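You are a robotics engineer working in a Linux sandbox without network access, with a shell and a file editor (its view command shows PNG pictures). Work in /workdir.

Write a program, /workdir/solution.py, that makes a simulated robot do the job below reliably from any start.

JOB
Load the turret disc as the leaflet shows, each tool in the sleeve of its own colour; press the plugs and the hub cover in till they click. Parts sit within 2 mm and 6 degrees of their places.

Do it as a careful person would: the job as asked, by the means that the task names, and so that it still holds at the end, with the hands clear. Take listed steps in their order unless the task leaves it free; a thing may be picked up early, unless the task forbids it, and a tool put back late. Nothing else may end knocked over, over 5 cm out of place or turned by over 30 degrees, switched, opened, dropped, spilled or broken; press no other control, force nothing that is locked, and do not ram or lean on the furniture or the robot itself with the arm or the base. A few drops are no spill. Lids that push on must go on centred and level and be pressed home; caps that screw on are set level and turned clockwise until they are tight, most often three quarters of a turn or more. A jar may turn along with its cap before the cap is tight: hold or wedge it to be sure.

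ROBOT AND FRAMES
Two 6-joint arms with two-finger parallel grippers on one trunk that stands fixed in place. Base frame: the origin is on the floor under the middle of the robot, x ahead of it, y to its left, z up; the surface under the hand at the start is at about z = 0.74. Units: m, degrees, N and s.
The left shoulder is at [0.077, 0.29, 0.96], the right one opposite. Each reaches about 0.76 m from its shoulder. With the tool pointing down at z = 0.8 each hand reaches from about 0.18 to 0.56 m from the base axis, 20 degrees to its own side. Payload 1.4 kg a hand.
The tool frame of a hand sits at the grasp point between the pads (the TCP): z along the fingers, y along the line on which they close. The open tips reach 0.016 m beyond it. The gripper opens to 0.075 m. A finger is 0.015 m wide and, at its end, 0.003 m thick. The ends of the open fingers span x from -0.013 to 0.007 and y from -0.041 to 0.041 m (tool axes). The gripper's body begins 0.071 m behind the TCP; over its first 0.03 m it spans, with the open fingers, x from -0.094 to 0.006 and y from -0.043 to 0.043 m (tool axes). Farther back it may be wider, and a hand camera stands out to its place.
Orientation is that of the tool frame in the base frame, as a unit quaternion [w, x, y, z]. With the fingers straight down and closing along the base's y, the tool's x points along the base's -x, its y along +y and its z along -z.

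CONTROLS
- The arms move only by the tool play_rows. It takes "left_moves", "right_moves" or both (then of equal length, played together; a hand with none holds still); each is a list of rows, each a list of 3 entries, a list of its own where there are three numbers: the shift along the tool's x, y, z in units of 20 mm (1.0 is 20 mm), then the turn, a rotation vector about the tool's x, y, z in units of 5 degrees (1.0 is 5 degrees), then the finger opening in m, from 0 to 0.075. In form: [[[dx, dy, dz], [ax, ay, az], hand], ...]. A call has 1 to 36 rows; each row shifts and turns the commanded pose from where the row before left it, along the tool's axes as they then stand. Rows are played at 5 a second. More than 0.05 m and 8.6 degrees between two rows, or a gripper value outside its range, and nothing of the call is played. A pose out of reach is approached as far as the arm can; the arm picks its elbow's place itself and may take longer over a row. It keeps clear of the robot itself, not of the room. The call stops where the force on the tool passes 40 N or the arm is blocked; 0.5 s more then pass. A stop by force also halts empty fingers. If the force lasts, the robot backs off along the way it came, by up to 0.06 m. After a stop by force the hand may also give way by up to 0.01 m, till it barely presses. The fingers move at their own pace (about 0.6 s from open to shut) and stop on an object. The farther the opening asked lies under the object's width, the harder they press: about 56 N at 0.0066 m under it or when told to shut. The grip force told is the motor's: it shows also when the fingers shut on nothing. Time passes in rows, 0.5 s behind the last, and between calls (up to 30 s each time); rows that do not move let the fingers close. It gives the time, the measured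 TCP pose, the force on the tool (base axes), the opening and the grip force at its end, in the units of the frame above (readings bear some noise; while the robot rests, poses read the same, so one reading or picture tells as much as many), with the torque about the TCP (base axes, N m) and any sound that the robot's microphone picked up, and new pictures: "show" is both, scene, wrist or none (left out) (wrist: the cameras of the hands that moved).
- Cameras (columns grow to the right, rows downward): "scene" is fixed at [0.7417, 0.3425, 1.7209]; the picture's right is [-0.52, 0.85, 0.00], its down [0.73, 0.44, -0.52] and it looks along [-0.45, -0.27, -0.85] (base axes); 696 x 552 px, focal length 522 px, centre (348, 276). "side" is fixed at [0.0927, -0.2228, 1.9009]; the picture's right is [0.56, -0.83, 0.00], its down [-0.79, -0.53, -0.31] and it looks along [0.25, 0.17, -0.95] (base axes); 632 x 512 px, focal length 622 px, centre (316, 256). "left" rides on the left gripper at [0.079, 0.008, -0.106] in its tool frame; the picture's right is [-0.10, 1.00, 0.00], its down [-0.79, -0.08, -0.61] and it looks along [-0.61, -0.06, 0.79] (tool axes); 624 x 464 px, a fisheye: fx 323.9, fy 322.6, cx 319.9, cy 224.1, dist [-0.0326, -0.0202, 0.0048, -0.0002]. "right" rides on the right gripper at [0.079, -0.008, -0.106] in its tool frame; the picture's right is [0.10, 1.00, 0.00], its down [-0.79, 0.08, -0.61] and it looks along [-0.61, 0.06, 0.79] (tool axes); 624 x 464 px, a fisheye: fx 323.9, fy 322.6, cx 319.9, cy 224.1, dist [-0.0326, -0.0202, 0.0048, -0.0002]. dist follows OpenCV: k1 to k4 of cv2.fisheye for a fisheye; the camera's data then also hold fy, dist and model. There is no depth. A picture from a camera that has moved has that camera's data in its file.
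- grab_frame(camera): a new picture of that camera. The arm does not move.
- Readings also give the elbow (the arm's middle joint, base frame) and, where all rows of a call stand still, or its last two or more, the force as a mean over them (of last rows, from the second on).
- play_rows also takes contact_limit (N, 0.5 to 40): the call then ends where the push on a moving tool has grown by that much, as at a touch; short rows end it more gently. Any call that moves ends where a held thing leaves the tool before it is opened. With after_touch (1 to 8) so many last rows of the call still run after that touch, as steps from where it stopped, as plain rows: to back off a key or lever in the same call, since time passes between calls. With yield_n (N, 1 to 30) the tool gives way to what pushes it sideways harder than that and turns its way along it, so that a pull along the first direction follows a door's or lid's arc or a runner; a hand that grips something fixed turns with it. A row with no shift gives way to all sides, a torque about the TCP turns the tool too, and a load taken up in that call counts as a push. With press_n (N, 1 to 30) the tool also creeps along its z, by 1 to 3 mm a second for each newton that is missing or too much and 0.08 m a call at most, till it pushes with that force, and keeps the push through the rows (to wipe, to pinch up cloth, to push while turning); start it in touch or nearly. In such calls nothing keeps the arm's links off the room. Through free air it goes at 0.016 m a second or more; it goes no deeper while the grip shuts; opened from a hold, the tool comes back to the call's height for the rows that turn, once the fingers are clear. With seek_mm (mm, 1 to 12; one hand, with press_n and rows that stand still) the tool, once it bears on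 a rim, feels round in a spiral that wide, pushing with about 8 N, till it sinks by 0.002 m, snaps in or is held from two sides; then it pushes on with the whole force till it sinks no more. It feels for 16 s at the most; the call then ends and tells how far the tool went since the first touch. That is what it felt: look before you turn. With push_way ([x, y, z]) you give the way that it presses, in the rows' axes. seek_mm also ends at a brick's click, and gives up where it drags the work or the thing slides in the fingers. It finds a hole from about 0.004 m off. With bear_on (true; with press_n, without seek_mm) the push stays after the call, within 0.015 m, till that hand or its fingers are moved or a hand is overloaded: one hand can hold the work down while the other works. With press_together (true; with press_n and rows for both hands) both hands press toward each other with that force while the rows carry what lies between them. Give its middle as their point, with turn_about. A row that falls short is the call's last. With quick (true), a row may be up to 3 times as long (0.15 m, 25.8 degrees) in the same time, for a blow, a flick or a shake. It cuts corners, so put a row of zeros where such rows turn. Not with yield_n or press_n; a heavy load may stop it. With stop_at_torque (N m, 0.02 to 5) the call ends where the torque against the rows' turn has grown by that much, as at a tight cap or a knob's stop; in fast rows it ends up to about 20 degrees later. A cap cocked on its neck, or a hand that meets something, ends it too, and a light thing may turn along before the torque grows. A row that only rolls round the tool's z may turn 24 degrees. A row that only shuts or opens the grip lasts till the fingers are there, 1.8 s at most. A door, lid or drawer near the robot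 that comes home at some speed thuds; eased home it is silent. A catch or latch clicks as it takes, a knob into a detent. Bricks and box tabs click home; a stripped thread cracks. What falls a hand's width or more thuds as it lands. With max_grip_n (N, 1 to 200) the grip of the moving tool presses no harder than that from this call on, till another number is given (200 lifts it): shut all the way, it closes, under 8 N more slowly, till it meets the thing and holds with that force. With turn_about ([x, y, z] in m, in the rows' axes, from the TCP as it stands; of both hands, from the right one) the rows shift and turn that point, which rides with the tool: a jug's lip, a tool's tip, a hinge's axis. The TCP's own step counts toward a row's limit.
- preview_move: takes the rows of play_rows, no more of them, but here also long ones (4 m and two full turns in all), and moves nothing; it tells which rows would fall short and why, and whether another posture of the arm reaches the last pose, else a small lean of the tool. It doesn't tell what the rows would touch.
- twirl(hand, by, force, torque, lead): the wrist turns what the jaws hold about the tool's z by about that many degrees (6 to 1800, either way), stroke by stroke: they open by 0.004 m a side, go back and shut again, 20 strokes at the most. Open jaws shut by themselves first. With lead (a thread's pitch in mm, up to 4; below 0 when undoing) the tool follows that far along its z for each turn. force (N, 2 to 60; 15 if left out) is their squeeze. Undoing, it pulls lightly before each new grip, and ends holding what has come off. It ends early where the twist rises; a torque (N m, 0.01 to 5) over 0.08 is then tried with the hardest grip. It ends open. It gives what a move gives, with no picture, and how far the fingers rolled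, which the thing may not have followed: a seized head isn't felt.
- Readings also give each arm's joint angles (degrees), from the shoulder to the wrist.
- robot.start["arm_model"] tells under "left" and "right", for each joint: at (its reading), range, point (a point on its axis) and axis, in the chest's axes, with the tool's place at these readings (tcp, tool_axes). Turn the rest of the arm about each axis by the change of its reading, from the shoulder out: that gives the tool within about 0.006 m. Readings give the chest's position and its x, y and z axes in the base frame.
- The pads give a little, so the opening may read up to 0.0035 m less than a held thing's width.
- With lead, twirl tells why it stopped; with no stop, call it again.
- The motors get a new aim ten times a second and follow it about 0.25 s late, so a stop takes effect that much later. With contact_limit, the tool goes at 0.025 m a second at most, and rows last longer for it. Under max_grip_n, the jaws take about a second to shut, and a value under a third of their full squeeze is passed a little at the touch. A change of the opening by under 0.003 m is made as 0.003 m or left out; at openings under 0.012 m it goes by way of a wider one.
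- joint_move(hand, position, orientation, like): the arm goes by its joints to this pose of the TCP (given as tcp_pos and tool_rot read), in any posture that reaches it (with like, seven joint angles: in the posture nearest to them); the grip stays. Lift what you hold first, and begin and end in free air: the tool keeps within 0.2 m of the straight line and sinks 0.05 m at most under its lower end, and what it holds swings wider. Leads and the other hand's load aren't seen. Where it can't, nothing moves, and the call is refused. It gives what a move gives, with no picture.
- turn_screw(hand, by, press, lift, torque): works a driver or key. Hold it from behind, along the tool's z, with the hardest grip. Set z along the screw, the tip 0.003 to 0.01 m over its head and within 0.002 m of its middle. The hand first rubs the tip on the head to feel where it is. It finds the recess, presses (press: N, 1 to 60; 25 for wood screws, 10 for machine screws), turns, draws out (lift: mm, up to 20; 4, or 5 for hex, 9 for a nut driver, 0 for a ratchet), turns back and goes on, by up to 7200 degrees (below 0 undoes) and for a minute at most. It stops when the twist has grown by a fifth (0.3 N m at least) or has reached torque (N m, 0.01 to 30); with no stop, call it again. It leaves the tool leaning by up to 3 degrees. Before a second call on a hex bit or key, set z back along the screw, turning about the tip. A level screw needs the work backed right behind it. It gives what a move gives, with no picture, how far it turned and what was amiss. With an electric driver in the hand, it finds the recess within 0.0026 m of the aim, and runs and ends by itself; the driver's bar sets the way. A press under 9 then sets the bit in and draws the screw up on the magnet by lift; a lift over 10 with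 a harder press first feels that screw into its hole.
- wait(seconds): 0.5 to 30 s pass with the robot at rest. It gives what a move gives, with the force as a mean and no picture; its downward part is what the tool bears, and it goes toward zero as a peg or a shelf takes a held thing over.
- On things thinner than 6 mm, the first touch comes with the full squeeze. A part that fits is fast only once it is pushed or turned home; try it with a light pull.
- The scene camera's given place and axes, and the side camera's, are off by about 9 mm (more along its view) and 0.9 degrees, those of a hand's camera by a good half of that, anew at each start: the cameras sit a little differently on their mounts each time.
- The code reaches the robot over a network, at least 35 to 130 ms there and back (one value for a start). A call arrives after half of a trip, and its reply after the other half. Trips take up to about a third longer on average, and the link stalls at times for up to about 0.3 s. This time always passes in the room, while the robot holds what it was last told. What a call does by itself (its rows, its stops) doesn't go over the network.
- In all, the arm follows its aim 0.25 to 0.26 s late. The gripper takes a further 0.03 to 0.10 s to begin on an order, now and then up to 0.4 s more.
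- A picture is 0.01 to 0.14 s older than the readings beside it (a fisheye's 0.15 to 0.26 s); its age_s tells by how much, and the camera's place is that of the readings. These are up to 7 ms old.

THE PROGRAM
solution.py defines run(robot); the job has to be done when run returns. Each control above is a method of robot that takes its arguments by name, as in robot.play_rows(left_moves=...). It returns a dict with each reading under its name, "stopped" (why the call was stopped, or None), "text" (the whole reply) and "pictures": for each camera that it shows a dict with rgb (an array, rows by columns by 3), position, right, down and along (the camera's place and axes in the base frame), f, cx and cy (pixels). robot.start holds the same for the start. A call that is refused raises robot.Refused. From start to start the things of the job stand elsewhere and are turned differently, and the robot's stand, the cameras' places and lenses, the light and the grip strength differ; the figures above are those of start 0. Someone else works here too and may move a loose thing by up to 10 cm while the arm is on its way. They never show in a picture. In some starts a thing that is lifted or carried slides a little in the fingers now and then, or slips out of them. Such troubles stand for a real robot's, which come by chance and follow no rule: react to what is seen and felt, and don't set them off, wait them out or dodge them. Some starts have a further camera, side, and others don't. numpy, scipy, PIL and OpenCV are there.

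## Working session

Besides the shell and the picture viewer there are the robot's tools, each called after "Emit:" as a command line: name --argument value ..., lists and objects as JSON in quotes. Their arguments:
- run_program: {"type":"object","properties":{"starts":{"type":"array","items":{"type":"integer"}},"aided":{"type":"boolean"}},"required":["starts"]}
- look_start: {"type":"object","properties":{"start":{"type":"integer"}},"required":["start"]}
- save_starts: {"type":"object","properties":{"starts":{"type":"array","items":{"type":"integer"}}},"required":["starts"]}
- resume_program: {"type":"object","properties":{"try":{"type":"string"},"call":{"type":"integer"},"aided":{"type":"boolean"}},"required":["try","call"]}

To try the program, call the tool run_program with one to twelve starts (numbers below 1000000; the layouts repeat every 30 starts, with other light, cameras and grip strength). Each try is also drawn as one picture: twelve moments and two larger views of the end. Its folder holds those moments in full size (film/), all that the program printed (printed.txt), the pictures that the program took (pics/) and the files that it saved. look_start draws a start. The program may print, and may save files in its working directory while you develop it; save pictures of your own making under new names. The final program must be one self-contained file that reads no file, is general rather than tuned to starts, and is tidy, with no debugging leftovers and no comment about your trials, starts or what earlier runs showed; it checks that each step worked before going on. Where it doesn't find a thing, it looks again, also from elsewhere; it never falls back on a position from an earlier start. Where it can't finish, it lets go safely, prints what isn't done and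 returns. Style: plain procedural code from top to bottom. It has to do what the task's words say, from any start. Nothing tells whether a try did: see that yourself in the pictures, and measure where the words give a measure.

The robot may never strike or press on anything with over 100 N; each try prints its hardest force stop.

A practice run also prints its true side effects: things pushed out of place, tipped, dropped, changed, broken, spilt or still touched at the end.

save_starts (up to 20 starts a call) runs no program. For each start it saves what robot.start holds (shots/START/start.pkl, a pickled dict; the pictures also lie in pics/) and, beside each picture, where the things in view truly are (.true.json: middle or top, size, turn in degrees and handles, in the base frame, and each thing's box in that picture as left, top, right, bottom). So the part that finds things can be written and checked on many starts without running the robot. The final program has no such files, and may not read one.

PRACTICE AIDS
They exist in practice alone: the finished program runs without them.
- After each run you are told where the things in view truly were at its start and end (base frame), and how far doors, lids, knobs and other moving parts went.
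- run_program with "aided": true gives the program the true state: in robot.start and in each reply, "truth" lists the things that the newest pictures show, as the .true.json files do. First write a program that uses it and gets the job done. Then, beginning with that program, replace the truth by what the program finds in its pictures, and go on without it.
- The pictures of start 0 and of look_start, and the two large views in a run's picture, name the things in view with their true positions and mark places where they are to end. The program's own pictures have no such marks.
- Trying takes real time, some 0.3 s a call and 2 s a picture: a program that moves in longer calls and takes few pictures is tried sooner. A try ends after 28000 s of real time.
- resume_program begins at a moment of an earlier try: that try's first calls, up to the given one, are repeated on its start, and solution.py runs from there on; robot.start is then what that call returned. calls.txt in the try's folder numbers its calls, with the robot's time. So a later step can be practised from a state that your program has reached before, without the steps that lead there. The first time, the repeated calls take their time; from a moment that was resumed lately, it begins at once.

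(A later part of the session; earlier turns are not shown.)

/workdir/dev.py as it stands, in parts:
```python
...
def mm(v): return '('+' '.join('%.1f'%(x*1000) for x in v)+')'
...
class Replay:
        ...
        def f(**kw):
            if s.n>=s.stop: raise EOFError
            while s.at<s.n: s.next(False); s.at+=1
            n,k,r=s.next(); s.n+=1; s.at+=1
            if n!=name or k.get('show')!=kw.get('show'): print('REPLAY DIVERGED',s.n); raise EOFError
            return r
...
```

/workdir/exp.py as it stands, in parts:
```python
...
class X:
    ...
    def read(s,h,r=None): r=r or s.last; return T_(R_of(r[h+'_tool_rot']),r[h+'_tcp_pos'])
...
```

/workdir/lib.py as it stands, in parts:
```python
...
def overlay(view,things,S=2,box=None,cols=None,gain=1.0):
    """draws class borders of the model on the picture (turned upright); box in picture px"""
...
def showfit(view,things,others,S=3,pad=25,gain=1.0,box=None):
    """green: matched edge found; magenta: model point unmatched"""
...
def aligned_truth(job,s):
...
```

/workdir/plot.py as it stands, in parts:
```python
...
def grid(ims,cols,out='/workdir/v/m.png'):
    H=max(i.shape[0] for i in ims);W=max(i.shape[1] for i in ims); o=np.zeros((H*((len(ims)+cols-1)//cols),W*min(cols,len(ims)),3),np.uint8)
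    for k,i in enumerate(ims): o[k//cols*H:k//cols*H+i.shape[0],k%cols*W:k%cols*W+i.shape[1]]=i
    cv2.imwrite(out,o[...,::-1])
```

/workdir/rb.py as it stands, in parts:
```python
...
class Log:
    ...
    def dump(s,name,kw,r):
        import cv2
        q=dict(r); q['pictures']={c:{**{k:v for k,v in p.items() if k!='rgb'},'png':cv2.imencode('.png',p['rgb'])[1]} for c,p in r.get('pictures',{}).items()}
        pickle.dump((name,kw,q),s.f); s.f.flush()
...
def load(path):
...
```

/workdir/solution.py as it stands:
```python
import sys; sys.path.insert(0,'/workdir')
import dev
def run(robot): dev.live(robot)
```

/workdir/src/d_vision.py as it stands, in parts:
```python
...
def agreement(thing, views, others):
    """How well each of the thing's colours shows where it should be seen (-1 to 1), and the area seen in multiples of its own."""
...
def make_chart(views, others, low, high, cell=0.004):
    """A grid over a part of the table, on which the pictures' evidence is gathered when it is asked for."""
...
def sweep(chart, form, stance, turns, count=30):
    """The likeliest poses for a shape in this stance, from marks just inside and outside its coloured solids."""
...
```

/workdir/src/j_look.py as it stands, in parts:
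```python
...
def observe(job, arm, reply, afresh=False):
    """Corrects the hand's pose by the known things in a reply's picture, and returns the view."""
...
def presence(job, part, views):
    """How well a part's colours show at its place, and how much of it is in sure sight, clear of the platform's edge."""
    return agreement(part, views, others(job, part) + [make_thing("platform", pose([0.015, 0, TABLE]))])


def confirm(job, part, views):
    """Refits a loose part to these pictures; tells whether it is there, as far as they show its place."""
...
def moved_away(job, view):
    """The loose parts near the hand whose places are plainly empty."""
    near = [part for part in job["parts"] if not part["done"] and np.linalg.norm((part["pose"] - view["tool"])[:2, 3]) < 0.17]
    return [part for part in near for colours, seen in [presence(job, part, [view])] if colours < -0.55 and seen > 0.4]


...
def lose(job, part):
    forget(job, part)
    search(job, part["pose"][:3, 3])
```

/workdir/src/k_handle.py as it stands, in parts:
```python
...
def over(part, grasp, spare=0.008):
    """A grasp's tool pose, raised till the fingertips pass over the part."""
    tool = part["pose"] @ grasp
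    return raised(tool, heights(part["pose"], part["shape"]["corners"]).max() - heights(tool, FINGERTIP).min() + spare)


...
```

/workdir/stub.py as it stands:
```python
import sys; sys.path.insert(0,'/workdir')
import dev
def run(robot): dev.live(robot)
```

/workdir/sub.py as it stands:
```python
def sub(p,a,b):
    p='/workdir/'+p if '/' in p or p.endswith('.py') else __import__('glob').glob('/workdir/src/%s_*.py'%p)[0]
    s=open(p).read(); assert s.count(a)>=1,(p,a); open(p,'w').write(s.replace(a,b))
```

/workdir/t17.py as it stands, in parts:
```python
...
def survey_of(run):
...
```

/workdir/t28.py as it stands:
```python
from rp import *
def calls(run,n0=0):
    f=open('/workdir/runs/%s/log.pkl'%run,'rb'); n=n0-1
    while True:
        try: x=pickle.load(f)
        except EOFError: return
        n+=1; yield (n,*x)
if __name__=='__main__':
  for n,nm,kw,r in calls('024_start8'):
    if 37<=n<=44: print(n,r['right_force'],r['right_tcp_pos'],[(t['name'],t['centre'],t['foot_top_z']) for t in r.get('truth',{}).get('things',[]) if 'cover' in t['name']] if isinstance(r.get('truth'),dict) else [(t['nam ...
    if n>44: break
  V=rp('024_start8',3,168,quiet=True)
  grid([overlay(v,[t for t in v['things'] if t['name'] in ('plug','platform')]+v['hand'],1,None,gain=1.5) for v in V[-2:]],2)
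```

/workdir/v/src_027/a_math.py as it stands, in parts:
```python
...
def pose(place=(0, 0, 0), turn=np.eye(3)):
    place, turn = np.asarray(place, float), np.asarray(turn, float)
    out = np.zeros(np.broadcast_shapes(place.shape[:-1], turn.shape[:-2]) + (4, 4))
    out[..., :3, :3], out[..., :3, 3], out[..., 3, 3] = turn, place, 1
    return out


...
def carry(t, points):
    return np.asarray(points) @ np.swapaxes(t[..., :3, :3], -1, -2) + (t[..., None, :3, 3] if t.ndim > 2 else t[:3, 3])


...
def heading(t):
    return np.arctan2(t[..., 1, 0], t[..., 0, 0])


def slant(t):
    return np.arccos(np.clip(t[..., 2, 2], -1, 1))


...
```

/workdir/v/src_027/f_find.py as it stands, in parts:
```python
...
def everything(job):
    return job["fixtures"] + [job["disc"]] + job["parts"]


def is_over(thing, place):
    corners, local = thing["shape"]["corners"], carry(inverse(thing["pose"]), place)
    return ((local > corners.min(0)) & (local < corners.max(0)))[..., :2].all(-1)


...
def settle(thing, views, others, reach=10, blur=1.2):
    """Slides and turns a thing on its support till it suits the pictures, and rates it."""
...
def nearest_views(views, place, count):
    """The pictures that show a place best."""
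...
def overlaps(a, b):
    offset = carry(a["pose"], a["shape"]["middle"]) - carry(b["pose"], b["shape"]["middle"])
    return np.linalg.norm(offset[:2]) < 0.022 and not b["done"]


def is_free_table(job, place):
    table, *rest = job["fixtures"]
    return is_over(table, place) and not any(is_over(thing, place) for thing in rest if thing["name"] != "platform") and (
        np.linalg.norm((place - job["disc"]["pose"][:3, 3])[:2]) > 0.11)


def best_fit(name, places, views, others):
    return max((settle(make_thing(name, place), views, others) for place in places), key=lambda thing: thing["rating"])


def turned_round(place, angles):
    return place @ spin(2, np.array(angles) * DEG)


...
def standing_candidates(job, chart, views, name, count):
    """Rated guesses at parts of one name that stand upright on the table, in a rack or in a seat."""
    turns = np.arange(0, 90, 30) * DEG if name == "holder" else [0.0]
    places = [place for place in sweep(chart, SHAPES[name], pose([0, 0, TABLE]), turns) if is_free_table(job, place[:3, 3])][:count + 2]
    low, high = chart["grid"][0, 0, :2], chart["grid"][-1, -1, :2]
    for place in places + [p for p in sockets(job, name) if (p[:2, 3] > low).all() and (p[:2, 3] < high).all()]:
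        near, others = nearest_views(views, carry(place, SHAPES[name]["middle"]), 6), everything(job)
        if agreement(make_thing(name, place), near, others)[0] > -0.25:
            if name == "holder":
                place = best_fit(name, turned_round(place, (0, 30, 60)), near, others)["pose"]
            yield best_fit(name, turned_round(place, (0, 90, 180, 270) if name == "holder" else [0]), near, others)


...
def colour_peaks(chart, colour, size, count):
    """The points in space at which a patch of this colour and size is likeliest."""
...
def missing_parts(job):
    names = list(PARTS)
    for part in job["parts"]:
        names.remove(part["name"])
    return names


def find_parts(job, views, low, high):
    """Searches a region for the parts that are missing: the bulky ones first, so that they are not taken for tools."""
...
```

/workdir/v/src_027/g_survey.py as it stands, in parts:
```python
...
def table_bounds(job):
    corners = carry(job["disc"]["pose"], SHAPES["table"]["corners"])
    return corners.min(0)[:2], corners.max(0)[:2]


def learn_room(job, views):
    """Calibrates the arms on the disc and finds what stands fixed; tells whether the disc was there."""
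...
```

```bash
cd /workdir && cat sub.py t17.py t18.py lib.py; ls runs | tr '\n' ' '; df -h /workdir | tail -1; free -m
```

```text
def sub(p,a,b):
    p='/workdir/'+p if '/' in p or p.endswith('.py') else __import__('glob').glob('/workdir/src/%s_*.py'%p)[0]
    s=open(p).read(); assert s.count(a)>=1,(p,a); open(p,'w').write(s.replace(a,b))
from dev import *
from t28 import calls
def survey_of(run):
    job=None
    for n,nm,kw,r in calls(run):
        if n>22: break
        for p in r['pictures'].values(): p['rgb']=cv2.imdecode(p.pop('png'),cv2.IMREAD_COLOR)
        if not n: job=dict(arms=[start_arm(r,h) for h in HANDS],views=[],parts=[],step=None)
        for a in job['arms']:
            if n: take_readings(a,r)
            if a['hand'] in r['pictures']: job['views'].append(make_view(a,r['pictures'][a['hand']]))
    return job
if __name__=='__main__':
  for run in sys.argv[1:]:
    s=int(run.split('start')[1]); job=survey_of(run); V=job['views']; t=time.time()
    learn_room(job,V); find_parts(job,V,*table_bounds(job)); miss=missing_parts(job); T=aligned_truth(job,s)
    e=np.array([x[1] for x in fix_errors(job)]); bad=[]
    for u in T:
        c=[p for p in job['parts'] if p['name']==u['name']]
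        if not c: continue
        p=min(c,key=lambda p:np.linalg.norm(u['pose'][:2,3]-p['pose'][:2,3])); d=np.linalg.norm(u['pose'][:3,3]-p['pose'][:3,3]); y=abs(wrapped(heading(p['pose'])-heading(u['pose'])))/DEG*(u['name']=='holder')
        if d>0.0035 or y>2.5: bad.append('%s %.1fmm %.0fdeg'%(u['name'],d*1000,y))
    w=sorted(job['parts'],key=lambda p:p['rating'])[:2]
    print(s,'disc',job['disc']['pose'][:2,3],len(e),'rms %.2f %.2f'%(np.sqrt((e[:,:3]**2).mean()),np.sqrt((e[:,3:]**2).mean())),'miss',miss,['%.2f'%f['rating'] for f in job['fixtures'][3:]],'bad',bad,[(p['name'],'%.2f'%p['rating']) for p in w],'%.0fs'%(time.time()-t),flush=True)
    job.pop('candidates'); pickle.dump(job,open('v/job%d.pkl'%s,'wb'))
from dev import *
import os
def desc(job,p):
    a=p['arm']; T=p['part']['pose']@p['grasp']; q0=readings_for(a,T)/DEG; G=p['goal']@p['grasp']; q1=readings_for(a,G)/DEG
    return '%s c%.1f l%d w%d>%d j56 %d,%d>%d,%d%s'%(a['hand'][0],p['cost'],round(LEANS[p['choice'][1]]/DEG),np.arccos(min(1,-T[2,2]))/DEG*-np.sign(T[2,0]),np.arccos(min(1,-G[2,2]))/DEG*-np.sign(G[2,0]),q0[4],q0[5],q1[4],q1[5],' g' if p['gap']<0.006 else '')
def getjob(s):
    job=pickle.load(open('v/job%d.pkl'%s,'rb'))
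    for t in everything(job): t['shape']=SHAPES[t['name']]
    return job
def legs(job,c,seat):
    out=[]
    for leg in range(4):
        p=min((plan_carry(job,x,seat) for x in c),key=lambda p:p['cost'])
        if np.isinf(p['cost']): out.append('NO WAY %s'%p['part']['pose'][:2,3]); p['part']['pose']=seat; break
        out.append(desc(job,p)); p['part']['pose']=p['goal']; c=[p['part']]
        if not p['staged']: break
    return p,out
if __name__=='__main__':
  for s in map(int,sys.argv[1:]):
    job=getjob(s); t=time.time(); print('== layout',s,job['disc']['pose'][:2,3])
    for name,k in STEPS:
        seat=seat_of(job,name,k); c=[p for p in job['parts'] if p['name']==name and not p['done']]
        if not c: continue
        p,out=legs(job,c,seat); p['part']['done']=True
        if len(out)>1 or p['cost']>float(os.environ.get('V',0)): print('  %-14s'%name,k,' | '.join(out))
    print('  %.0f s'%(time.time()-t))
import sys,glob,json,pickle,time
sys.path.insert(0,'/workdir')
from rb import load, Log, extra
from plot import grid, panel
for _f in sorted(glob.glob('/workdir/src/[a-z]_*.py')): exec(compile(open(_f).read(),_f,'exec'))
np.set_printoptions(precision=3,suppress=True,linewidth=200)
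TNAME={'tool holder':'holder','spotting drill':'red tool','twist drill':'blue tool','reamer':'green tool','countersink':'white tool','bar stop':'orange tool','blanking plug':'plug'}
def truth(s):
    out=[]
    for t in json.load(open('/workdir/shots/%d/pics/000_scene.true.json'%(s%30)))['things']:
        n=TNAME.get(t['name'],t['name'].replace(' reducing',''))
        out.append(dict(make_thing(n,pose([*t['centre'][:2],t['foot_top_z'][0]])@spin(2,t['yaw']*DEG)),tilt=t['tilt']))
    return out
def overlay(view,things,S=2,box=None,cols=None,gain=1.0):
    """draws class borders of the model on the picture (turned upright); box in picture px"""
    x0,y0,x1,y1=box or (0,0,624,464)
    at=np.stack(np.meshgrid((np.arange((x1-x0)*S)+0.5)/S-0.5+x0,(np.arange((y1-y0)*S)+0.5)/S-0.5+y0),-1)
    im=np.clip(cv2.remap(view['rgb'],at.astype(np.float32),None,cv2.INTER_CUBIC)*gain,0,255).astype(np.uint8)
    for t in things:
        f=t['shape']; P=carry(t['pose'],f['points']); eye=view['camera'][:3,3]
        fr=np.einsum('nkc,nc->nk',f['faces']@t['pose'][:3,:3].T,eye-P)>0
        m=(fr[:,0]!=fr[:,1])|(fr.all(1)&((f['faces'][:,0]*f['faces'][:,1]).sum(1)<0.9)); P=P[m]
        d,_,_=trace(eye,unit(P-eye),things); P=P[d>np.linalg.norm(P-eye,axis=1)-0.0006]
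        for u in (pixels(view,P)-[x0,y0]+0.5)*S-0.5:
            if abs(u).max()<5000: cv2.circle(im,tuple(np.round(u*16).astype(int)),12,(0,255,255) if t['name'] in('finger','palm') else (255,0,255),-1,cv2.LINE_AA,4)
    return im[::-1,::-1].copy()
def label(im,t): cv2.putText(im,str(t),(3,12),0,0.42,(255,255,0)); return im
def showfit(view,things,others,S=3,pad=25,gain=1.0,box=None):
    """green: matched edge found; magenta: model point unmatched"""
    P=np.concatenate([pixels(view,carry(t['pose'],t['shape']['corners'])) for t in things]) if box is None else None
    x0,y0,x1,y1=box or (max(0,int(P[:,0].min()-pad)),max(0,int(P[:,1].min()-pad)),min(624,int(P[:,0].max()+pad)),min(464,int(P[:,1].max()+pad)))
    if x1-x0<4 or y1-y0<4: return np.zeros((20,20,3),np.uint8)
    im=np.clip(cv2.resize(view['rgb'][y0:y1,x0:x1],None,fx=S,fy=S,interpolation=cv2.INTER_CUBIC)*gain,0,255).astype(np.uint8)
    f=find_edges(view,things,[t for t in others+view['hand'] if not any(t is u for u in things)],3)
    if f:
        p,a,w,off,sc=f; near=(sc*np.exp(-0.5*(off/0.8)**2)).sum(1)
        for u,n in zip((pixels(view,p)-[x0,y0]+0.5)*S-0.5,near): cv2.circle(im,tuple(np.round(u*16).astype(int)),14,(0,255,0) if n>0.2 else (255,0,255),-1,cv2.LINE_AA,4)
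    return im[::-1,::-1].copy()
def replay(run):
    """job with views from a logged run (uncalibrated)"""
    L=load('/workdir/runs/'+run); st=L[0][2]
    if 'arm_model' not in st: raise Exception('resumed run')
    job=dict(arms=[start_arm(st,h) for h in HANDS],views=[])
    for i,(n,kw,r) in enumerate(L):
        if 'left_tcp_pos' not in r: continue
        for a in job['arms']:
            if i: take_readings(a,r)
            if a['hand'] in r['pictures']: job['views'].append(dict(make_view(a,r['pictures'][a['hand']]),i=i))
    for a in job['arms']:
        vs=[v for v in job['views'] if v['arm'] is a]; balance(vs)
    return job
def replace_views(job):
    for v in job['views']: place_view(v,modelled_tool(v['arm'],v['joints'],v['slack'],v['arm']['tune']))
def fix_errors(job):
    for a in job['arms']:
        for q,s,seen,wh in a['fixes']:
            e=to_six(seen@inverse(modelled_tool(a,q,s,a['tune'])@camera_mount(a,a['tune']))@job['disc']['pose']); yield a['hand'][0],np.r_[e[:3]*1000,e[3:]/DEG],np.linalg.norm(wh@e)

def calibrated(run):
    job=replay(run); V=job['views']
    for a in job['arms']: note_fingers([v for v in V if v['arm'] is a][:4])
    for v in V:
        d=spot_disc(v)
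        if d: job['disc']=d
    calibrate(job); replace_views(job); return job
def aligned_truth(job,s):
    T=truth(s); A=[];B=[]
    for p in job['parts']:
        c=[t for t in T if t['name']==p['name']]
        if c:
            t=min(c,key=lambda t:np.linalg.norm(t['pose'][:2,3]-p['pose'][:2,3]))
            if np.linalg.norm(t['pose'][:2,3]-p['pose'][:2,3])<0.03: A.append(t['pose'][:2,3]);B.append(p['pose'][:2,3])
    A=np.array(A);B=np.array(B); a=(A-A.mean(0))@[1,1j]; b=(B-B.mean(0))@[1,1j]; th=np.angle((b*a.conj()).sum())
    M=pose([*B.mean(0),0])@spin(2,th)@pose([*-A.mean(0),0])
    return [dict(t,pose=M@t['pose']) for t in T]
003_start4 004_start0 005_start0 006_start0 006_start1 007_start1 007_start3 008_start0 009_start0 010_start0 011_start0 012_start0 013_start0 014_start0 015_start0 015_start14 015_start17 015_start2 015_start7 015_start8 016_start0 017_start0 018_start0 019_start0 020_start0 020_start1 020_start2 020_start3 020_start4 020_start5 020_start6 020_start7 020_start8 020_start9 021_start0 022_start0 022_start1 023_start0 024_start2 024_start8 025_start0 025_start1 025_start2 025_start3 025_start4 025_start8 026_start4 027_start10 027_start11 027_start12 027_start13 027_start15 027_start16 027_start18 027_start7 /dev/vda        252G  8.7G   73G  11% /
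               total        used        free      shared  buff/cache   available
Mem:            3984         369        2806          13        1047        3615
Swap:              0           0           0
```

```bash
cd /workdir && export OMP_NUM_THREADS=1 OPENBLAS_NUM_THREADS=1 && python - <<'E'
from sub import sub
sub('f','''def colour_peaks(chart, colour, size, count):
    """The points in space at which a patch of this colour and size is likeliest."""''','''def colour_peaks(chart, colour, size):
    """The points in space at which a patch of this colour and size may be, the likeliest first."""''')
sub('f','for i, j, k in peaks[:count]]','for i, j, k in peaks]')
sub('f','''    for peak in colour_peaks(chart, colour, np.ptp(marked[:, 0]), count + 2):
''','''    peaks = [peak for peak in colour_peaks(chart, colour, np.ptp(marked[:, 0]))
             if min(np.linalg.norm((peak - arm["base"])[:2]) for arm in job["arms"]) < 0.72]
    for peak in peaks[:count + 2]:
''')
sub('j','''def moved_away(job, view):
    """The loose parts near the hand whose places are plainly empty."""
    near = [part for part in job["parts"] if not part["done"] and np.linalg.norm((part["pose"] - view["tool"])[:2, 3]) < 0.17]
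    return [part for part in near for colours, seen in [presence(job, part, [view])] if colours < -0.55 and seen > 0.4]
''','''def moved_away(job, view):
    """The loose parts near the hand whose places are plainly empty, leaving out those that were doubted before."""
    near = [part for part in job["parts"] if np.linalg.norm((part["pose"] - view["tool"])[:2, 3]) < 0.17
            and not part["done"] and part["name"] not in job["doubted"]]
    gone = [part for part in near for colours, seen in [presence(job, part, [view])] if colours < -0.55 and seen > 0.4]
    job["doubted"] += [part["name"] for part in gone]
    return gone
''')
sub('k','''        if not confirm(job, part, [observe(job, arm, move(job, arm, over(part, grasp), True))]):
            lose(job, part)
            return False
''','''        view = observe(job, arm, move(job, arm, over(part, grasp), True))
        for gone in moved_away(job, view) if confirm(job, part, [view]) else [part]:
            lose(job, gone)
            return False
''')
sub('l','clicked=False, parts=[], step=None)','clicked=False, parts=[], doubted=[], step=None)')
E
(python t17.py 027_start15 027_start16 027_start11 027_start7 027_start10 027_start12 027_start13 027_start18 015_start14 > v/t17a.txt 2>&1 &) ; python t17.py 020_start0 020_start1 020_start2 020_start3 020_start4 020_start5 020_start6 020_start8 020_start9 015_start17 > v/t17b.txt 2>&1; sleep 20; cat v/t17a.txt v/t17b.txt
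```

```text
15 disc [0.379 0.064] 14 rms 0.71 0.13 miss [] ['1.53', '1.44', '0.77'] bad [] [('green sleeve', '0.93'), ('red tool', '0.95')] 24s
16 disc [0.384 0.083] 14 rms 0.50 0.12 miss [] ['1.49', '1.51', '1.22'] bad [] [('holder', '0.87'), ('red tool', '0.92')] 24s
   -   found holder (730.0 58.6 725.1) tilt 37 rating 1.13 share 0.52
11 disc [ 0.479 -0.055] 12 rms 0.67 0.16 miss [] ['1.48', '1.41', '1.23'] bad ['holder 81.0mm 89deg'] [('holder', '0.85'), ('blue sleeve', '0.87')] 32s
   -   found blue sleeve (404.0 -563.3 752.1) tilt 82 rating 1.22 share 0.73
7 disc [ 0.429 -0.098] 13 rms 0.55 0.14 miss [] ['1.49', '1.37', '1.18'] bad ['blue sleeve 27.3mm 0deg'] [('red tool', '0.95'), ('green tool', '1.08')] 30s
10 disc [0.419 0.108] 14 rms 0.55 0.15 miss [] ['1.48', '1.51', '1.17'] bad [] [('holder', '0.97'), ('white tool', '1.05')] 24s
12 disc [0.429 0.044] 14 rms 0.51 0.12 miss [] ['1.52', '1.41', '1.24'] bad [] [('holder', '1.09'), ('holder', '1.14')] 25s
13 disc [ 0.398 -0.04 ] 13 rms 0.48 0.15 miss [] ['1.48', '1.44', '1.05'] bad [] [('red tool', '1.11'), ('holder', '1.18')] 24s
18 disc [ 0.482 -0.065] 15 rms 0.46 0.15 miss [] ['1.54', '1.39', '1.06'] bad [] [('red tool', '1.14'), ('holder', '1.20')] 25s
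14 disc [0.374 0.043] 14 rms 0.51 0.10 miss [] ['1.49', '1.28', '1.25'] bad [] [('red tool', '1.02'), ('green tool', '1.08')] 27s
0 disc [ 0.384 -0.053] 14 rms 0.44 0.13 miss [] ['1.48', '1.52', '1.25'] bad [] [('red tool', '0.99'), ('green tool', '1.14')] 23s
1 disc [0.426 0.053] 15 rms 0.58 0.13 miss [] ['1.53', '1.56', '1.18'] bad [] [('red tool', '1.04'), ('green tool', '1.14')] 23s
2 disc [ 0.415 -0.054] 15 rms 0.50 0.17 miss [] ['1.55', '1.37', '1.21'] bad [] [('red tool', '1.04'), ('holder', '1.17')] 25s
3 disc [ 0.478 -0.031] 14 rms 0.67 0.15 miss [] ['1.46', '1.48', '1.20'] bad [] [('white tool', '1.08'), ('holder', '1.11')] 24s
4 disc [ 0.466 -0.046] 13 rms 0.79 0.14 miss [] ['1.46', '1.49', '1.18'] bad [] [('holder', '1.15'), ('holder', '1.15')] 24s
5 disc [ 0.43 -0.1 ] 16 rms 0.74 0.17 miss [] ['1.52', '1.53', '1.27'] bad [] [('holder', '1.02'), ('holder', '1.08')] 24s
6 disc [0.373 0.119] 15 rms 0.51 0.15 miss [] ['1.51', '1.38', '1.15'] bad [] [('holder', '1.06'), ('red tool', '1.08')] 24s
8 disc [0.384 0.043] 13 rms 0.52 0.13 miss [] ['1.52', '1.41', '0.99'] bad [] [('red tool', '1.02'), ('green tool', '1.08')] 23s
9 disc [0.41  0.003] 14 rms 0.58 0.13 miss [] ['1.53', '1.53', '1.17'] bad [] [('white tool', '1.06'), ('green sleeve', '1.10')] 24s
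17 disc [ 0.422 -0.204] 15 rms 0.67 0.22 miss [] ['1.52', '1.53', '1.25'] bad [] [('holder', '0.96'), ('green sleeve', '1.02')] 25s
```

```bash
cd /workdir && export OMP_NUM_THREADS=1 OPENBLAS_NUM_THREADS=1 && head -8 runs/027_start11/out.txt; cat > t45.py <<'E'
from t17 import *
run=sys.argv[1]; name=sys.argv[2]
s=int(run.split('start')[1]); job=survey_of(run); V=job['views']
learn_room(job,V); find_parts(job,V,*table_bounds(job)); T=aligned_truth(job,s)
for u in T:
    if u['name']==name: print('true',mm(u['pose'][:3,3]),u['tilt'],'%.0f'%(heading(u['pose'])/DEG))
for c in sorted([c for c in job['candidates'] if c['name']==name],key=lambda c:-c['rating'])[:14]: print(mm(c['pose'][:3,3]),'tilt %.0f head %.0f rating %.2f col %.2f share %.2f seen %.2f'%(slant(c['pose'])/DEG,heading(c['pose'])/DEG,c['rating'],c['colours'],c['share'],c['seen']),any(c is p for p in job['parts']))
job.pop('candidates'); pickle.dump(job,open('v/tmp.pkl','wb'))
E
python t45.py 027_start11 holder
```

```text
  22 missing []
  22 STEP 0 cover None sim 54 real 157 cpu 32
  24 PLAN cover None right c0.3 lean8 j456 -69,-1,1>-31,-1,1 gap8 at (319.7 -147.5 740.2)
  24 travel right 1 0 1 6
  25   observe (-1.1 -0.5 -1.5) [0.0 -0.3 0.0] 0.68 846
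  25   confirm cover (-0.1 0.2 -0.0) 0.77 0.82 seen 0.93
  26   observe (-0.1 0.2 0.7) [0.1 -0.2 0.1] 0.59 419
  26   confirm cover (-0.0 0.1 -0.2) 0.74 0.76 seen 0.83
   -   found holder (730.0 58.6 725.1) tilt 37 rating 1.13 share 0.52
true (399.0 232.5 740.0) 0 -100
true (345.9 365.2 740.0) 0 51
true (377.8 152.8 740.0) 0 -11
true (437.3 392.9 740.0) 0 -117
true (626.6 133.2 740.0) 0 77
(726.6 9.4 784.7) tilt 113 head 147 rating 1.17 col 0.78 share 0.46 seen 0.84 False
(726.2 10.5 785.4) tilt 114 head 144 rating 1.17 col 0.79 share 0.45 seen 0.84 False
(730.0 58.6 725.1) tilt 37 head 178 rating 1.13 col 0.68 share 0.52 seen 0.86 True
(722.3 62.3 728.2) tilt 46 head -8 rating 1.11 col 0.66 share 0.52 seen 0.93 False
(627.1 132.9 740.1) tilt 0 head 77 rating 1.10 col 0.38 share 0.74 seen 3.26 True
(436.9 392.4 740.5) tilt 0 head -116 rating 1.02 col 0.39 share 0.65 seen 4.09 True
(760.2 12.1 791.0) tilt 130 head 164 rating 0.99 col 0.67 share 0.39 seen 0.84 False
(693.5 -330.6 817.9) tilt 147 head -11 rating 0.99 col 0.59 share 0.54 seen 0.29 False
(705.5 -293.9 792.0) tilt 122 head -173 rating 0.98 col 0.62 share 0.53 seen 0.26 False
(738.3 -293.3 788.7) tilt 119 head 96 rating 0.95 col 0.51 share 0.59 seen 0.31 False
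(735.4 -293.8 790.2) tilt 120 head 98 rating 0.93 col 0.51 share 0.57 seen 0.31 False
(378.1 154.2 740.5) tilt 0 head -11 rating 0.92 col 0.27 share 0.67 seen 4.35 True
(664.9 -350.0 771.1) tilt 86 head -169 rating 0.92 col 0.52 share 0.52 seen 0.34 False
(399.4 232.5 740.2) tilt 0 head -99 rating 0.87 col 0.25 share 0.64 seen 3.12 False
```

```bash
cd /workdir && export OMP_NUM_THREADS=1 OPENBLAS_NUM_THREADS=1 && cat > t46.py <<'E'
from dev import *
job=pickle.load(open('v/tmp.pkl','rb'))
for t in everything(job): t['shape']=SHAPES[t['name']]
T=aligned_truth(job,11); ims=[]
for p in job['parts']:
    if p['name']=='holder': print('have',mm(p['pose'][:3,3]),'%.2f'%p['rating'])
for u in T:
    if u['name']!='holder': continue
    near=nearest_views(job['views'],carry(u['pose'],u['shape']['middle']),6)
    oth=[t for t in everything(job) if not (t['name']=='holder')]
    print(mm(u['pose'][:3,3]),agreement(u,near,oth),[round(agreement(u,[v],oth)[0],2) for v in near])
    t=settle(dict(u),near,oth); print('   ',t['rating'],t['colours'],t['share'])
    if u['pose'][1,3]>0.3:
        for v in near: ims.append(cv2.resize(showfit(v,[u],oth,S=2,pad=30),(260,260)))
grid(ims,6)
E
python t46.py; sed -n 1,30p plot.py
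```

```text
have (627.1 132.9 740.1) 1.10
have (436.9 392.4 740.5) 1.02
have (378.1 154.2 740.5) 0.92
have (344.7 363.9 740.6) 0.85
have (730.0 58.6 725.1) 1.13
(399.0 232.5 740.0) (np.float64(0.23410791469445838), np.float64(3.524337516829643)) [np.float64(0.17), np.float64(0.12), np.float64(0.09), np.float64(0.25), np.float64(0.43), np.float64(0.17)]
    0.8725938485146321 0.2531228880083764 0.636202728617297
(345.9 365.2 740.0) (np.float64(0.21017948660267957), np.float64(3.386539218833499)) [np.float64(0.1), np.float64(0.19), np.float64(0.25), np.float64(0.08), np.float64(0.39), np.float64(0.33)]
    0.837862828020251 0.22600136802419182 0.6280244805143695
(377.8 152.8 740.0) (np.float64(0.224398346982917), np.float64(4.363670238619026)) [np.float64(-0.07), np.float64(0.21), np.float64(0.36), np.float64(0.2), np.float64(0.31), np.float64(0.27)]
    0.9159549251289367 0.267292236444865 0.6627916092002384
(437.3 392.9 740.0) (np.float64(0.3610012660840802), np.float64(4.093990882439688)) [np.float64(0.2), np.float64(0.21), np.float64(0.37), np.float64(0.31), np.float64(0.31), np.float64(0.64)]
    1.0153868114253652 0.38944492772363765 0.6408793481640872
(626.6 133.2 740.0) (np.float64(0.35255651482894895), np.float64(3.2652354801984687)) [np.float64(0.29), np.float64(0.22), np.float64(0.32), np.float64(0.12), np.float64(0.46), np.float64(0.55)]
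    1.1005270142787342 0.38008535144758027 0.7390964382104904
import numpy as np, cv2
COL=[(200,0,0),(0,140,0),(0,0,220),(200,120,0),(160,0,160),(0,150,150),(0,0,0)]
def panel(series,title='',W=300,H=220,lim=None,line=False):
    im=np.full((H,W,3),255,np.uint8); X=np.concatenate([s[0] for s in series]); Y=np.concatenate([s[1] for s in series])
    x0,x1,y0,y1=lim or (np.nanmin(X),np.nanmax(X)+1e-9,np.nanmin(Y),np.nanmax(Y)+1e-9)
    f=lambda x,y:(int(8+(x-x0)/(x1-x0)*(W-16)),int(H-8-(y-y0)/(y1-y0)*(H-28)))
    cv2.line(im,f(x0,0),f(x1,0),(200,200,200)); cv2.line(im,f(0,y0),f(0,y1),(200,200,200)); cv2.rectangle(im,(0,0),(W-1,H-1),(150,150,150))
    for k,(x,y) in enumerate(series):
        p=[f(a,b) for a,b in zip(x,y) if np.isfinite(a+b)]
        for q in p: cv2.circle(im,q,2,COL[k%7],-1)
        if line: cv2.polylines(im,[np.array(p)],False,COL[k%7])
    cv2.putText(im,'%s x%.3g..%.3g y%.3g..%.3g'%(title,x0,x1,y0,y1),(3,13),0,0.36,(0,0,0)); return im
def grid(ims,cols,out='/workdir/v/m.png'):
    H=max(i.shape[0] for i in ims);W=max(i.shape[1] for i in ims); o=np.zeros((H*((len(ims)+cols-1)//cols),W*min(cols,len(ims)),3),np.uint8)
    for k,i in enumerate(ims): o[k//cols*H:k//cols*H+i.shape[0],k%cols*W:k%cols*W+i.shape[1]]=i
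    cv2.imwrite(out,o[...,::-1])
```

```bash
cd /workdir && export OMP_NUM_THREADS=1 OPENBLAS_NUM_THREADS=1 && cat > t46.py <<'E'
from dev import *
job=pickle.load(open('v/tmp.pkl','rb'))
for t in everything(job): t['shape']=SHAPES[t['name']]
u=[p for p in job['parts'] if p['name']=='holder'][-1]
near=nearest_views(job['views'],carry(u['pose'],u['shape']['middle']),4)
print([(f['name'],mm(f['pose'][:3,3]),round(heading(f['pose'])/DEG)) for f in job['fixtures']])
grid([overlay(v,[u]+job['fixtures'][3:],S=1) for v in near],2)
E
python t46.py
```

```text
[('table', '(479.3 -55.5 740.0)', -1), ('platform', '(0.0 0.0 740.0)', 0), ('pointer', '(479.3 -55.5 740.0)', -1), ('tool rack', '(503.9 -353.9 740.2)', -1), ('holder rack', '(514.0 234.0 740.3)', -1), ('leaflet', '(634.5 -140.1 740.4)', -1)]
```

View /workdir/v/m.png

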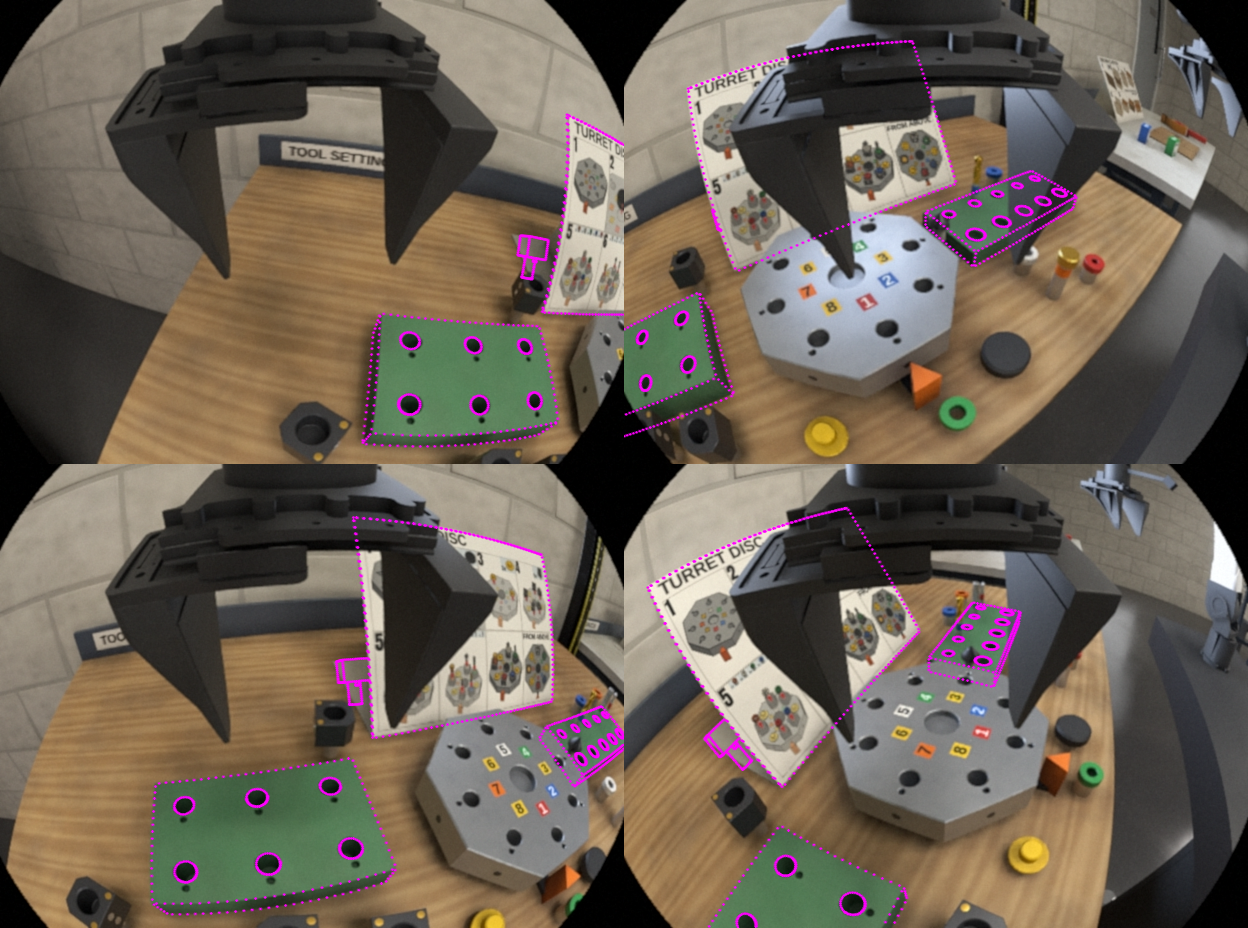

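```bash
cd /workdir && export OMP_NUM_THREADS=1 OPENBLAS_NUM_THREADS=1 && python - <<'E'
from sub import sub
sub('f','''    peaks = [peak for peak in colour_peaks(chart, colour, np.ptp(marked[:, 0]))
             if min(np.linalg.norm((peak - arm["base"])[:2]) for arm in job["arms"]) < 0.72]
    for peak in peaks[:count + 2]:
''','''    for peak in [peak for peak in colour_peaks(chart, colour, np.ptp(marked[:, 0])) if is_in_reach(job, peak)][:count + 2]:
''')
sub('f','''def is_likely(thing):
    return thing["rating"] > 0.7 and thing["share"] > 0.5
''','''def is_in_reach(job, place):
    return min(np.linalg.norm((place - arm["base"])[:2]) for arm in job["arms"]) < 0.72 and not any(
        is_over(thing, place) for thing in job["fixtures"] if thing["name"] == "leaflet")


def is_likely(job, thing):
    return thing["rating"] > 0.7 and thing["share"] > 0.5 and is_in_reach(job, carry(thing["pose"], thing["shape"]["middle"]))
''')
sub('f','''            for thing in sorted(filter(is_likely, candidates), key=lambda thing: -thing["rating"]):
                if thing["name"] in missing_parts(job) and not any(overlaps(thing, part) for part in job["parts"]):
''','''            for thing in sorted(candidates, key=lambda thing: -thing["rating"]):
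                if is_likely(job, thing) and thing["name"] in missing_parts(job) and not any(overlaps(thing, part) for part in job["parts"]):
''')
sub('f','if is_free_table(job, place[:3, 3])][:count + 2]','if is_free_table(job, place[:3, 3])][:2 * count + 2]')
E
python t45.py 027_start11 holder | head -16; python - <<'E'
import sys; sys.path.insert(0,'/workdir')
from dev import *
job=pickle.load(open('v/tmp.pkl','rb'))
for t in everything(job): t['shape']=SHAPES[t['name']]
job['parts']=[]
chart=make_chart(job['views'],everything(job),*table_bounds(job))
for p in sweep(chart,SHAPES['holder'],pose([0,0,TABLE]),np.arange(0,90,30)*DEG)[:20]: print(mm(p[:3,3]),is_free_table(job,p[:3,3]))
E
```

```text
   -   found holder (399.4 232.5 740.2) tilt 0 rating 0.87 share 0.64
true (399.0 232.5 740.0) 0 -100
true (346.0 365.2 740.0) 0 51
true (377.9 152.8 740.0) 0 -11
true (437.4 392.9 740.0) 0 -117
true (626.6 133.2 740.0) 0 77
(627.1 132.9 740.1) tilt 0 head 77 rating 1.10 col 0.38 share 0.74 seen 3.26 True
(436.9 392.4 740.5) tilt 0 head -116 rating 1.02 col 0.39 share 0.65 seen 4.09 True
(378.1 154.2 740.5) tilt 0 head -11 rating 0.92 col 0.27 share 0.67 seen 4.35 True
(399.4 232.5 740.2) tilt 0 head -99 rating 0.87 col 0.25 share 0.64 seen 3.12 True
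(399.3 232.5 740.2) tilt 0 head -99 rating 0.87 col 0.25 share 0.64 seen 3.12 False
(399.3 232.5 740.2) tilt 0 head -99 rating 0.87 col 0.25 share 0.64 seen 3.12 False
(344.7 363.9 740.6) tilt 0 head 51 rating 0.85 col 0.23 share 0.64 seen 3.40 True
(709.9 61.7 740.0) tilt 0 head -88 rating 0.83 col 0.53 share 0.35 seen 1.12 False
(399.4 232.4 740.2) tilt 0 head -37 rating 0.56 col 0.08 share 0.49 seen 3.46 False
(445.7 225.1 801.4) tilt 89 head -99 rating 0.48 col 0.05 share 0.46 seen 3.56 False
(624.7 134.9 740.0) True
(352.7 362.9 740.0) True
(708.7 70.9 740.0) True
(440.7 394.9 740.0) True
(380.7 154.9 740.0) True
(408.7 238.9 740.0) True
(692.7 -337.1 740.0) False
(488.7 -173.1 740.0) True
(932.7 566.9 740.0) True
(912.7 126.9 740.0) True
(932.7 530.9 740.0) True
(932.7 474.9 740.0) True
(932.7 446.9 740.0) True
(932.7 414.9 740.0) True
(932.7 234.9 740.0) True
(912.7 202.9 740.0) True
(932.7 218.9 740.0) True
(916.7 406.9 740.0) True
(932.7 354.9 740.0) True
(912.7 -445.1 740.0) True
```

```bash
cd /workdir && export OMP_NUM_THREADS=1 OPENBLAS_NUM_THREADS=1 && python - <<'E'
from sub import sub
sub('f','''            if name == "holder":
                place = best_fit(name, turned_round(place, (0, 30, 60)), near, others)["pose"]
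            yield''','''            for angles in ((0, 45), (0, 30, 60)) if name == "holder" else ():
                place = best_fit(name, turned_round(place, angles), near, others)["pose"]
            yield''')
sub('f','''    return is_over(table, place) and not any(''','''    return is_over(table, place) and is_in_reach(job, place) and not any(''')
s=open('src/f_find.py').read()
a=s.index('def is_in_reach'); b=s.index('def is_likely')
blk=s[a:b]; s=s[:a]+s[b:]; s=s.replace('def is_free_table',blk+'def is_free_table'); open('src/f_find.py','w').write(s)
E
python t17.py 027_start11 027_start16 & (V=8 python t18.py 0 1 2 3 4 5 6 7 8 9 > v/t18a.txt 2>&1) ; wait; V=8 python t18.py 10 11 12 13 14 15 16 17 18 > v/t18b.txt 2>&1; cat v/t18a.txt v/t18b.txt | cut -c1-170
```

```text
11 disc [ 0.479 -0.055] 12 rms 0.67 0.16 miss [] ['1.48', '1.41', '1.23'] bad [] [('holder', '0.85'), ('blue sleeve', '0.87')] 27s
16 disc [0.384 0.083] 14 rms 0.50 0.12 miss [] ['1.49', '1.51', '1.22'] bad ['holder 0.8mm 17deg'] [('holder', '0.76'), ('holder', '0.87')] 30s
== layout 0 [ 0.384 -0.053]
  plug           7 r c18.8 l20 w20>20 j56 13,31>0,-6 g
  holder         3 l c4.0 l8 w8>7 j56 1,18>-7,-52 | r c0.7 l14 w14>14 j56 6,18>6,16
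  holder         0 l c4.7 l-4 w-3>-4 j56 0,-7>0,-43 | l c0.7 l8 w7>7 j56 3,34>-6,-36
  14 s
== layout 1 [0.426 0.053]
  holder         0 l c6.3 l32 w31>31 j56 -9,-11>-11,-14 | l c0.9 l2 w1>1 j56 0,70>-2,-42
  white sleeve   4 r c8.7 l38 w38>37 j56 28,46>4,9 g
  9 s
== layout 2 [ 0.415 -0.054]
  11 s
== layout 3 [ 0.478 -0.031]
  holder         3 l c4.7 l8 w8>8 j56 2,37>0,8 | r c1.5 l20 w19>19 j56 0,2>7,25
  holder         0 l c8.3 l38 w37>38 j56 23,41>-29,-38
  orange sleeve  6 r c9.9 l-22 w-21>-21 j56 19,-112>21,-100 g
  white tool     4 l c8.1 l44 w43>43 j56 -16,-10>2,9
  16 s
== layout 4 [ 0.466 -0.046]
  plug           2 l c4.6 l26 w25>26 j56 0,2>-1,2 | r c0.3 l8 w7>7 j56 -1,1>0,8
  holder         4 l c6.0 l8 w7>7 j56 -7,-53>0,9 | r c2.7 l26 w25>25 j56 -1,0>-13,-25
  holder         3 l c4.0 l8 w8>7 j56 0,6>0,9 | r c0.9 l14 w14>14 j56 -1,0>3,22
  holder         0 l c5.6 l26 w25>26 j56 10,25>-10,-17 | l c1.1 l8 w7>7 j56 5,69>-7,-40
  15 s
== layout 5 [ 0.43 -0.1 ]
  holder         3 l c3.8 l8 w8>8 j56 1,13>0,5 | r c0.6 l8 w7>7 j56 0,-9>4,27
  13 s
== layout 6 [0.373 0.119]
  orange tool    6 r c3.4 l8 w7>7 j56 0,-3>0,4 | l c0.2 l8 w7>7 j56 0,1>0,6
  7 s
== layout 7 [ 0.429 -0.098]
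  plug           2 l c5.0 l20 w19>20 j56 -10,-28>-6,-16 | r c0.3 l2 w1>1 j56 -1,0>-1,0
  holder         3 l c3.8 l8 w8>7 j56 -4,-31>0,1 | r c0.6 l8 w7>7 j56 -2,-8>1,27
  blue sleeve    1 r c16.9 l62 w-24>61 j56 21,-31>5,5
  15 s
== layout 8 [0.384 0.043]
  holder         0 l c4.8 l20 w19>19 j56 4,16>-11,-28 | l c0.9 l8 w7>7 j56 5,59>-7,-42
  7 s
== layout 9 [0.41  0.003]
  holder         3 l c4.1 l8 w8>8 j56 4,50>-7,-41 | r c0.7 l14 w14>14 j56 6,23>3,13
  9 s
== layout 10 [0.419 0.108]
  green sleeve   3 r c8.0 l8 w7>8 j56 0,-3>3,11 | l c0.7 l14 w14>14 j56 0,7>0,6
  7 s
== layout 11 [ 0.479 -0.055]
  holder         4 l c6.2 l8 w8>7 j56 -3,-48>2,2 | r c2.9 l26 w25>25 j56 -2,0>-13,-23
  holder         0 l c5.8 l32 w31>31 j56 4,3>10,13 | r c0.6 l2 w1>1 j56 -2,-56>0,51
  13 s
== layout 12 [0.429 0.044]
  holder         3 l c4.5 l8 w8>7 j56 1,14>-6,-43 | r c1.2 l14 w14>14 j56 6,26>2,12
  holder         0 l c8.2 l38 w37>37 j56 20,26>-2,-4 | r c0.4 l8 w7>7 j56 0,1>5,38
  11 s
== layout 13 [ 0.398 -0.04 ]
  holder         3 l c4.3 l8 w8>7 j56 -6,-50>5,53 | r c0.8 l14 w14>14 j56 -7,-44>7,20
  12 s
== layout 14 [0.374 0.043]
  6 s
== layout 15 [0.379 0.064]
  orange sleeve  6 r c4.4 l8 w7>7 j56 -1,-19>2,4 | l c0.2 l8 w7>7 j56 -1,-2>-1,-4
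  6 s
== layout 16 [0.384 0.083]
  holder         0 l c4.8 l-10 w-9>-10 j56 0,-11>-5,24 | r c0.3 l8 w7>7 j56 3,2>6,26
  white sleeve   4 r c3.6 l8 w8>8 j56 -1,-25>3,9 | l c0.5 l8 w7>7 j56 0,1>-1,-6
  8 s
== layout 17 [ 0.422 -0.204]
  holder         1 l c3.5 l8 w8>8 j56 1,7>0,3 | r c0.4 l2 w1>1 j56 0,-5>-2,-48
  holder         0 l c6.9 l38 w37>37 j56 -19,-27>4,4 | r c0.4 l2 w1>1 j56 0,-5>0,62
  12 s
== layout 18 [ 0.482 -0.065]
  plug           2 l c4.0 l8 w7>7 j56 0,-2>0,2 | r c0.9 l14 w14>14 j56 2,4>2,5
  holder         4 l c6.2 l8 w8>8 j56 0,6>-7,-66 | r c2.8 l26 w25>25 j56 8,14>-12,-28
  12 s
```

```bash
cd /workdir && export OMP_NUM_THREADS=1 OPENBLAS_NUM_THREADS=1 && python - <<'E'
from sub import sub
sub('f','((0, 45), (0, 30, 60))','((0, 45), (0, 22, 45, 67))')
E
python t45.py 027_start16 holder | head -16 & python t17.py 027_start11 027_start10; wait
```

```text
11 disc [ 0.479 -0.055] 12 rms 0.67 0.16 miss [] ['1.48', '1.41', '1.23'] bad [] [('holder', '0.85'), ('blue sleeve', '0.87')] 27s
true (280.2 487.2 740.0) 0 -155
true (207.7 240.0 740.0) 0 145
true (231.3 418.2 740.0) 0 -6
true (417.8 545.4 740.0) 0 42
true (561.9 331.1 740.0) 0 70
(562.8 330.4 740.2) tilt 0 head 70 rating 1.33 col 0.55 share 0.80 seen 3.92 True
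(419.4 546.2 740.2) tilt 0 head 41 rating 1.29 col 0.53 share 0.77 seen 3.85 True
(231.6 419.2 740.0) tilt 0 head -7 rating 1.21 col 0.48 share 0.76 seen 2.02 True
(280.5 487.9 740.0) tilt 0 head -156 rating 1.17 col 0.41 share 0.78 seen 3.27 True
(207.4 240.7 740.0) tilt 0 head 144 rating 0.87 col 0.24 share 0.67 seen 1.53 True
(506.0 724.0 740.0) tilt 0 head -0 rating 0.21 col -0.02 share 0.27 seen 2.45 False
(523.1 724.7 740.0) tilt 0 head 30 rating 0.21 col -0.01 share 0.25 seen 2.23 False
(593.4 719.4 740.0) tilt 0 head -2 rating 0.20 col -0.02 share 0.26 seen 1.88 False
(623.4 718.4 740.0) tilt 0 head -5 rating 0.18 col -0.02 share 0.25 seen 1.80 False
10 disc [0.419 0.108] 14 rms 0.55 0.15 miss [] ['1.48', '1.51', '1.17'] bad [] [('holder', '0.97'), ('white tool', '1.05')] 27s
```

```bash
cd /workdir && cp stub.py solution.py && rm -rf v/src_028 && cp -r src v/src_028
```

```text
(no output)
```

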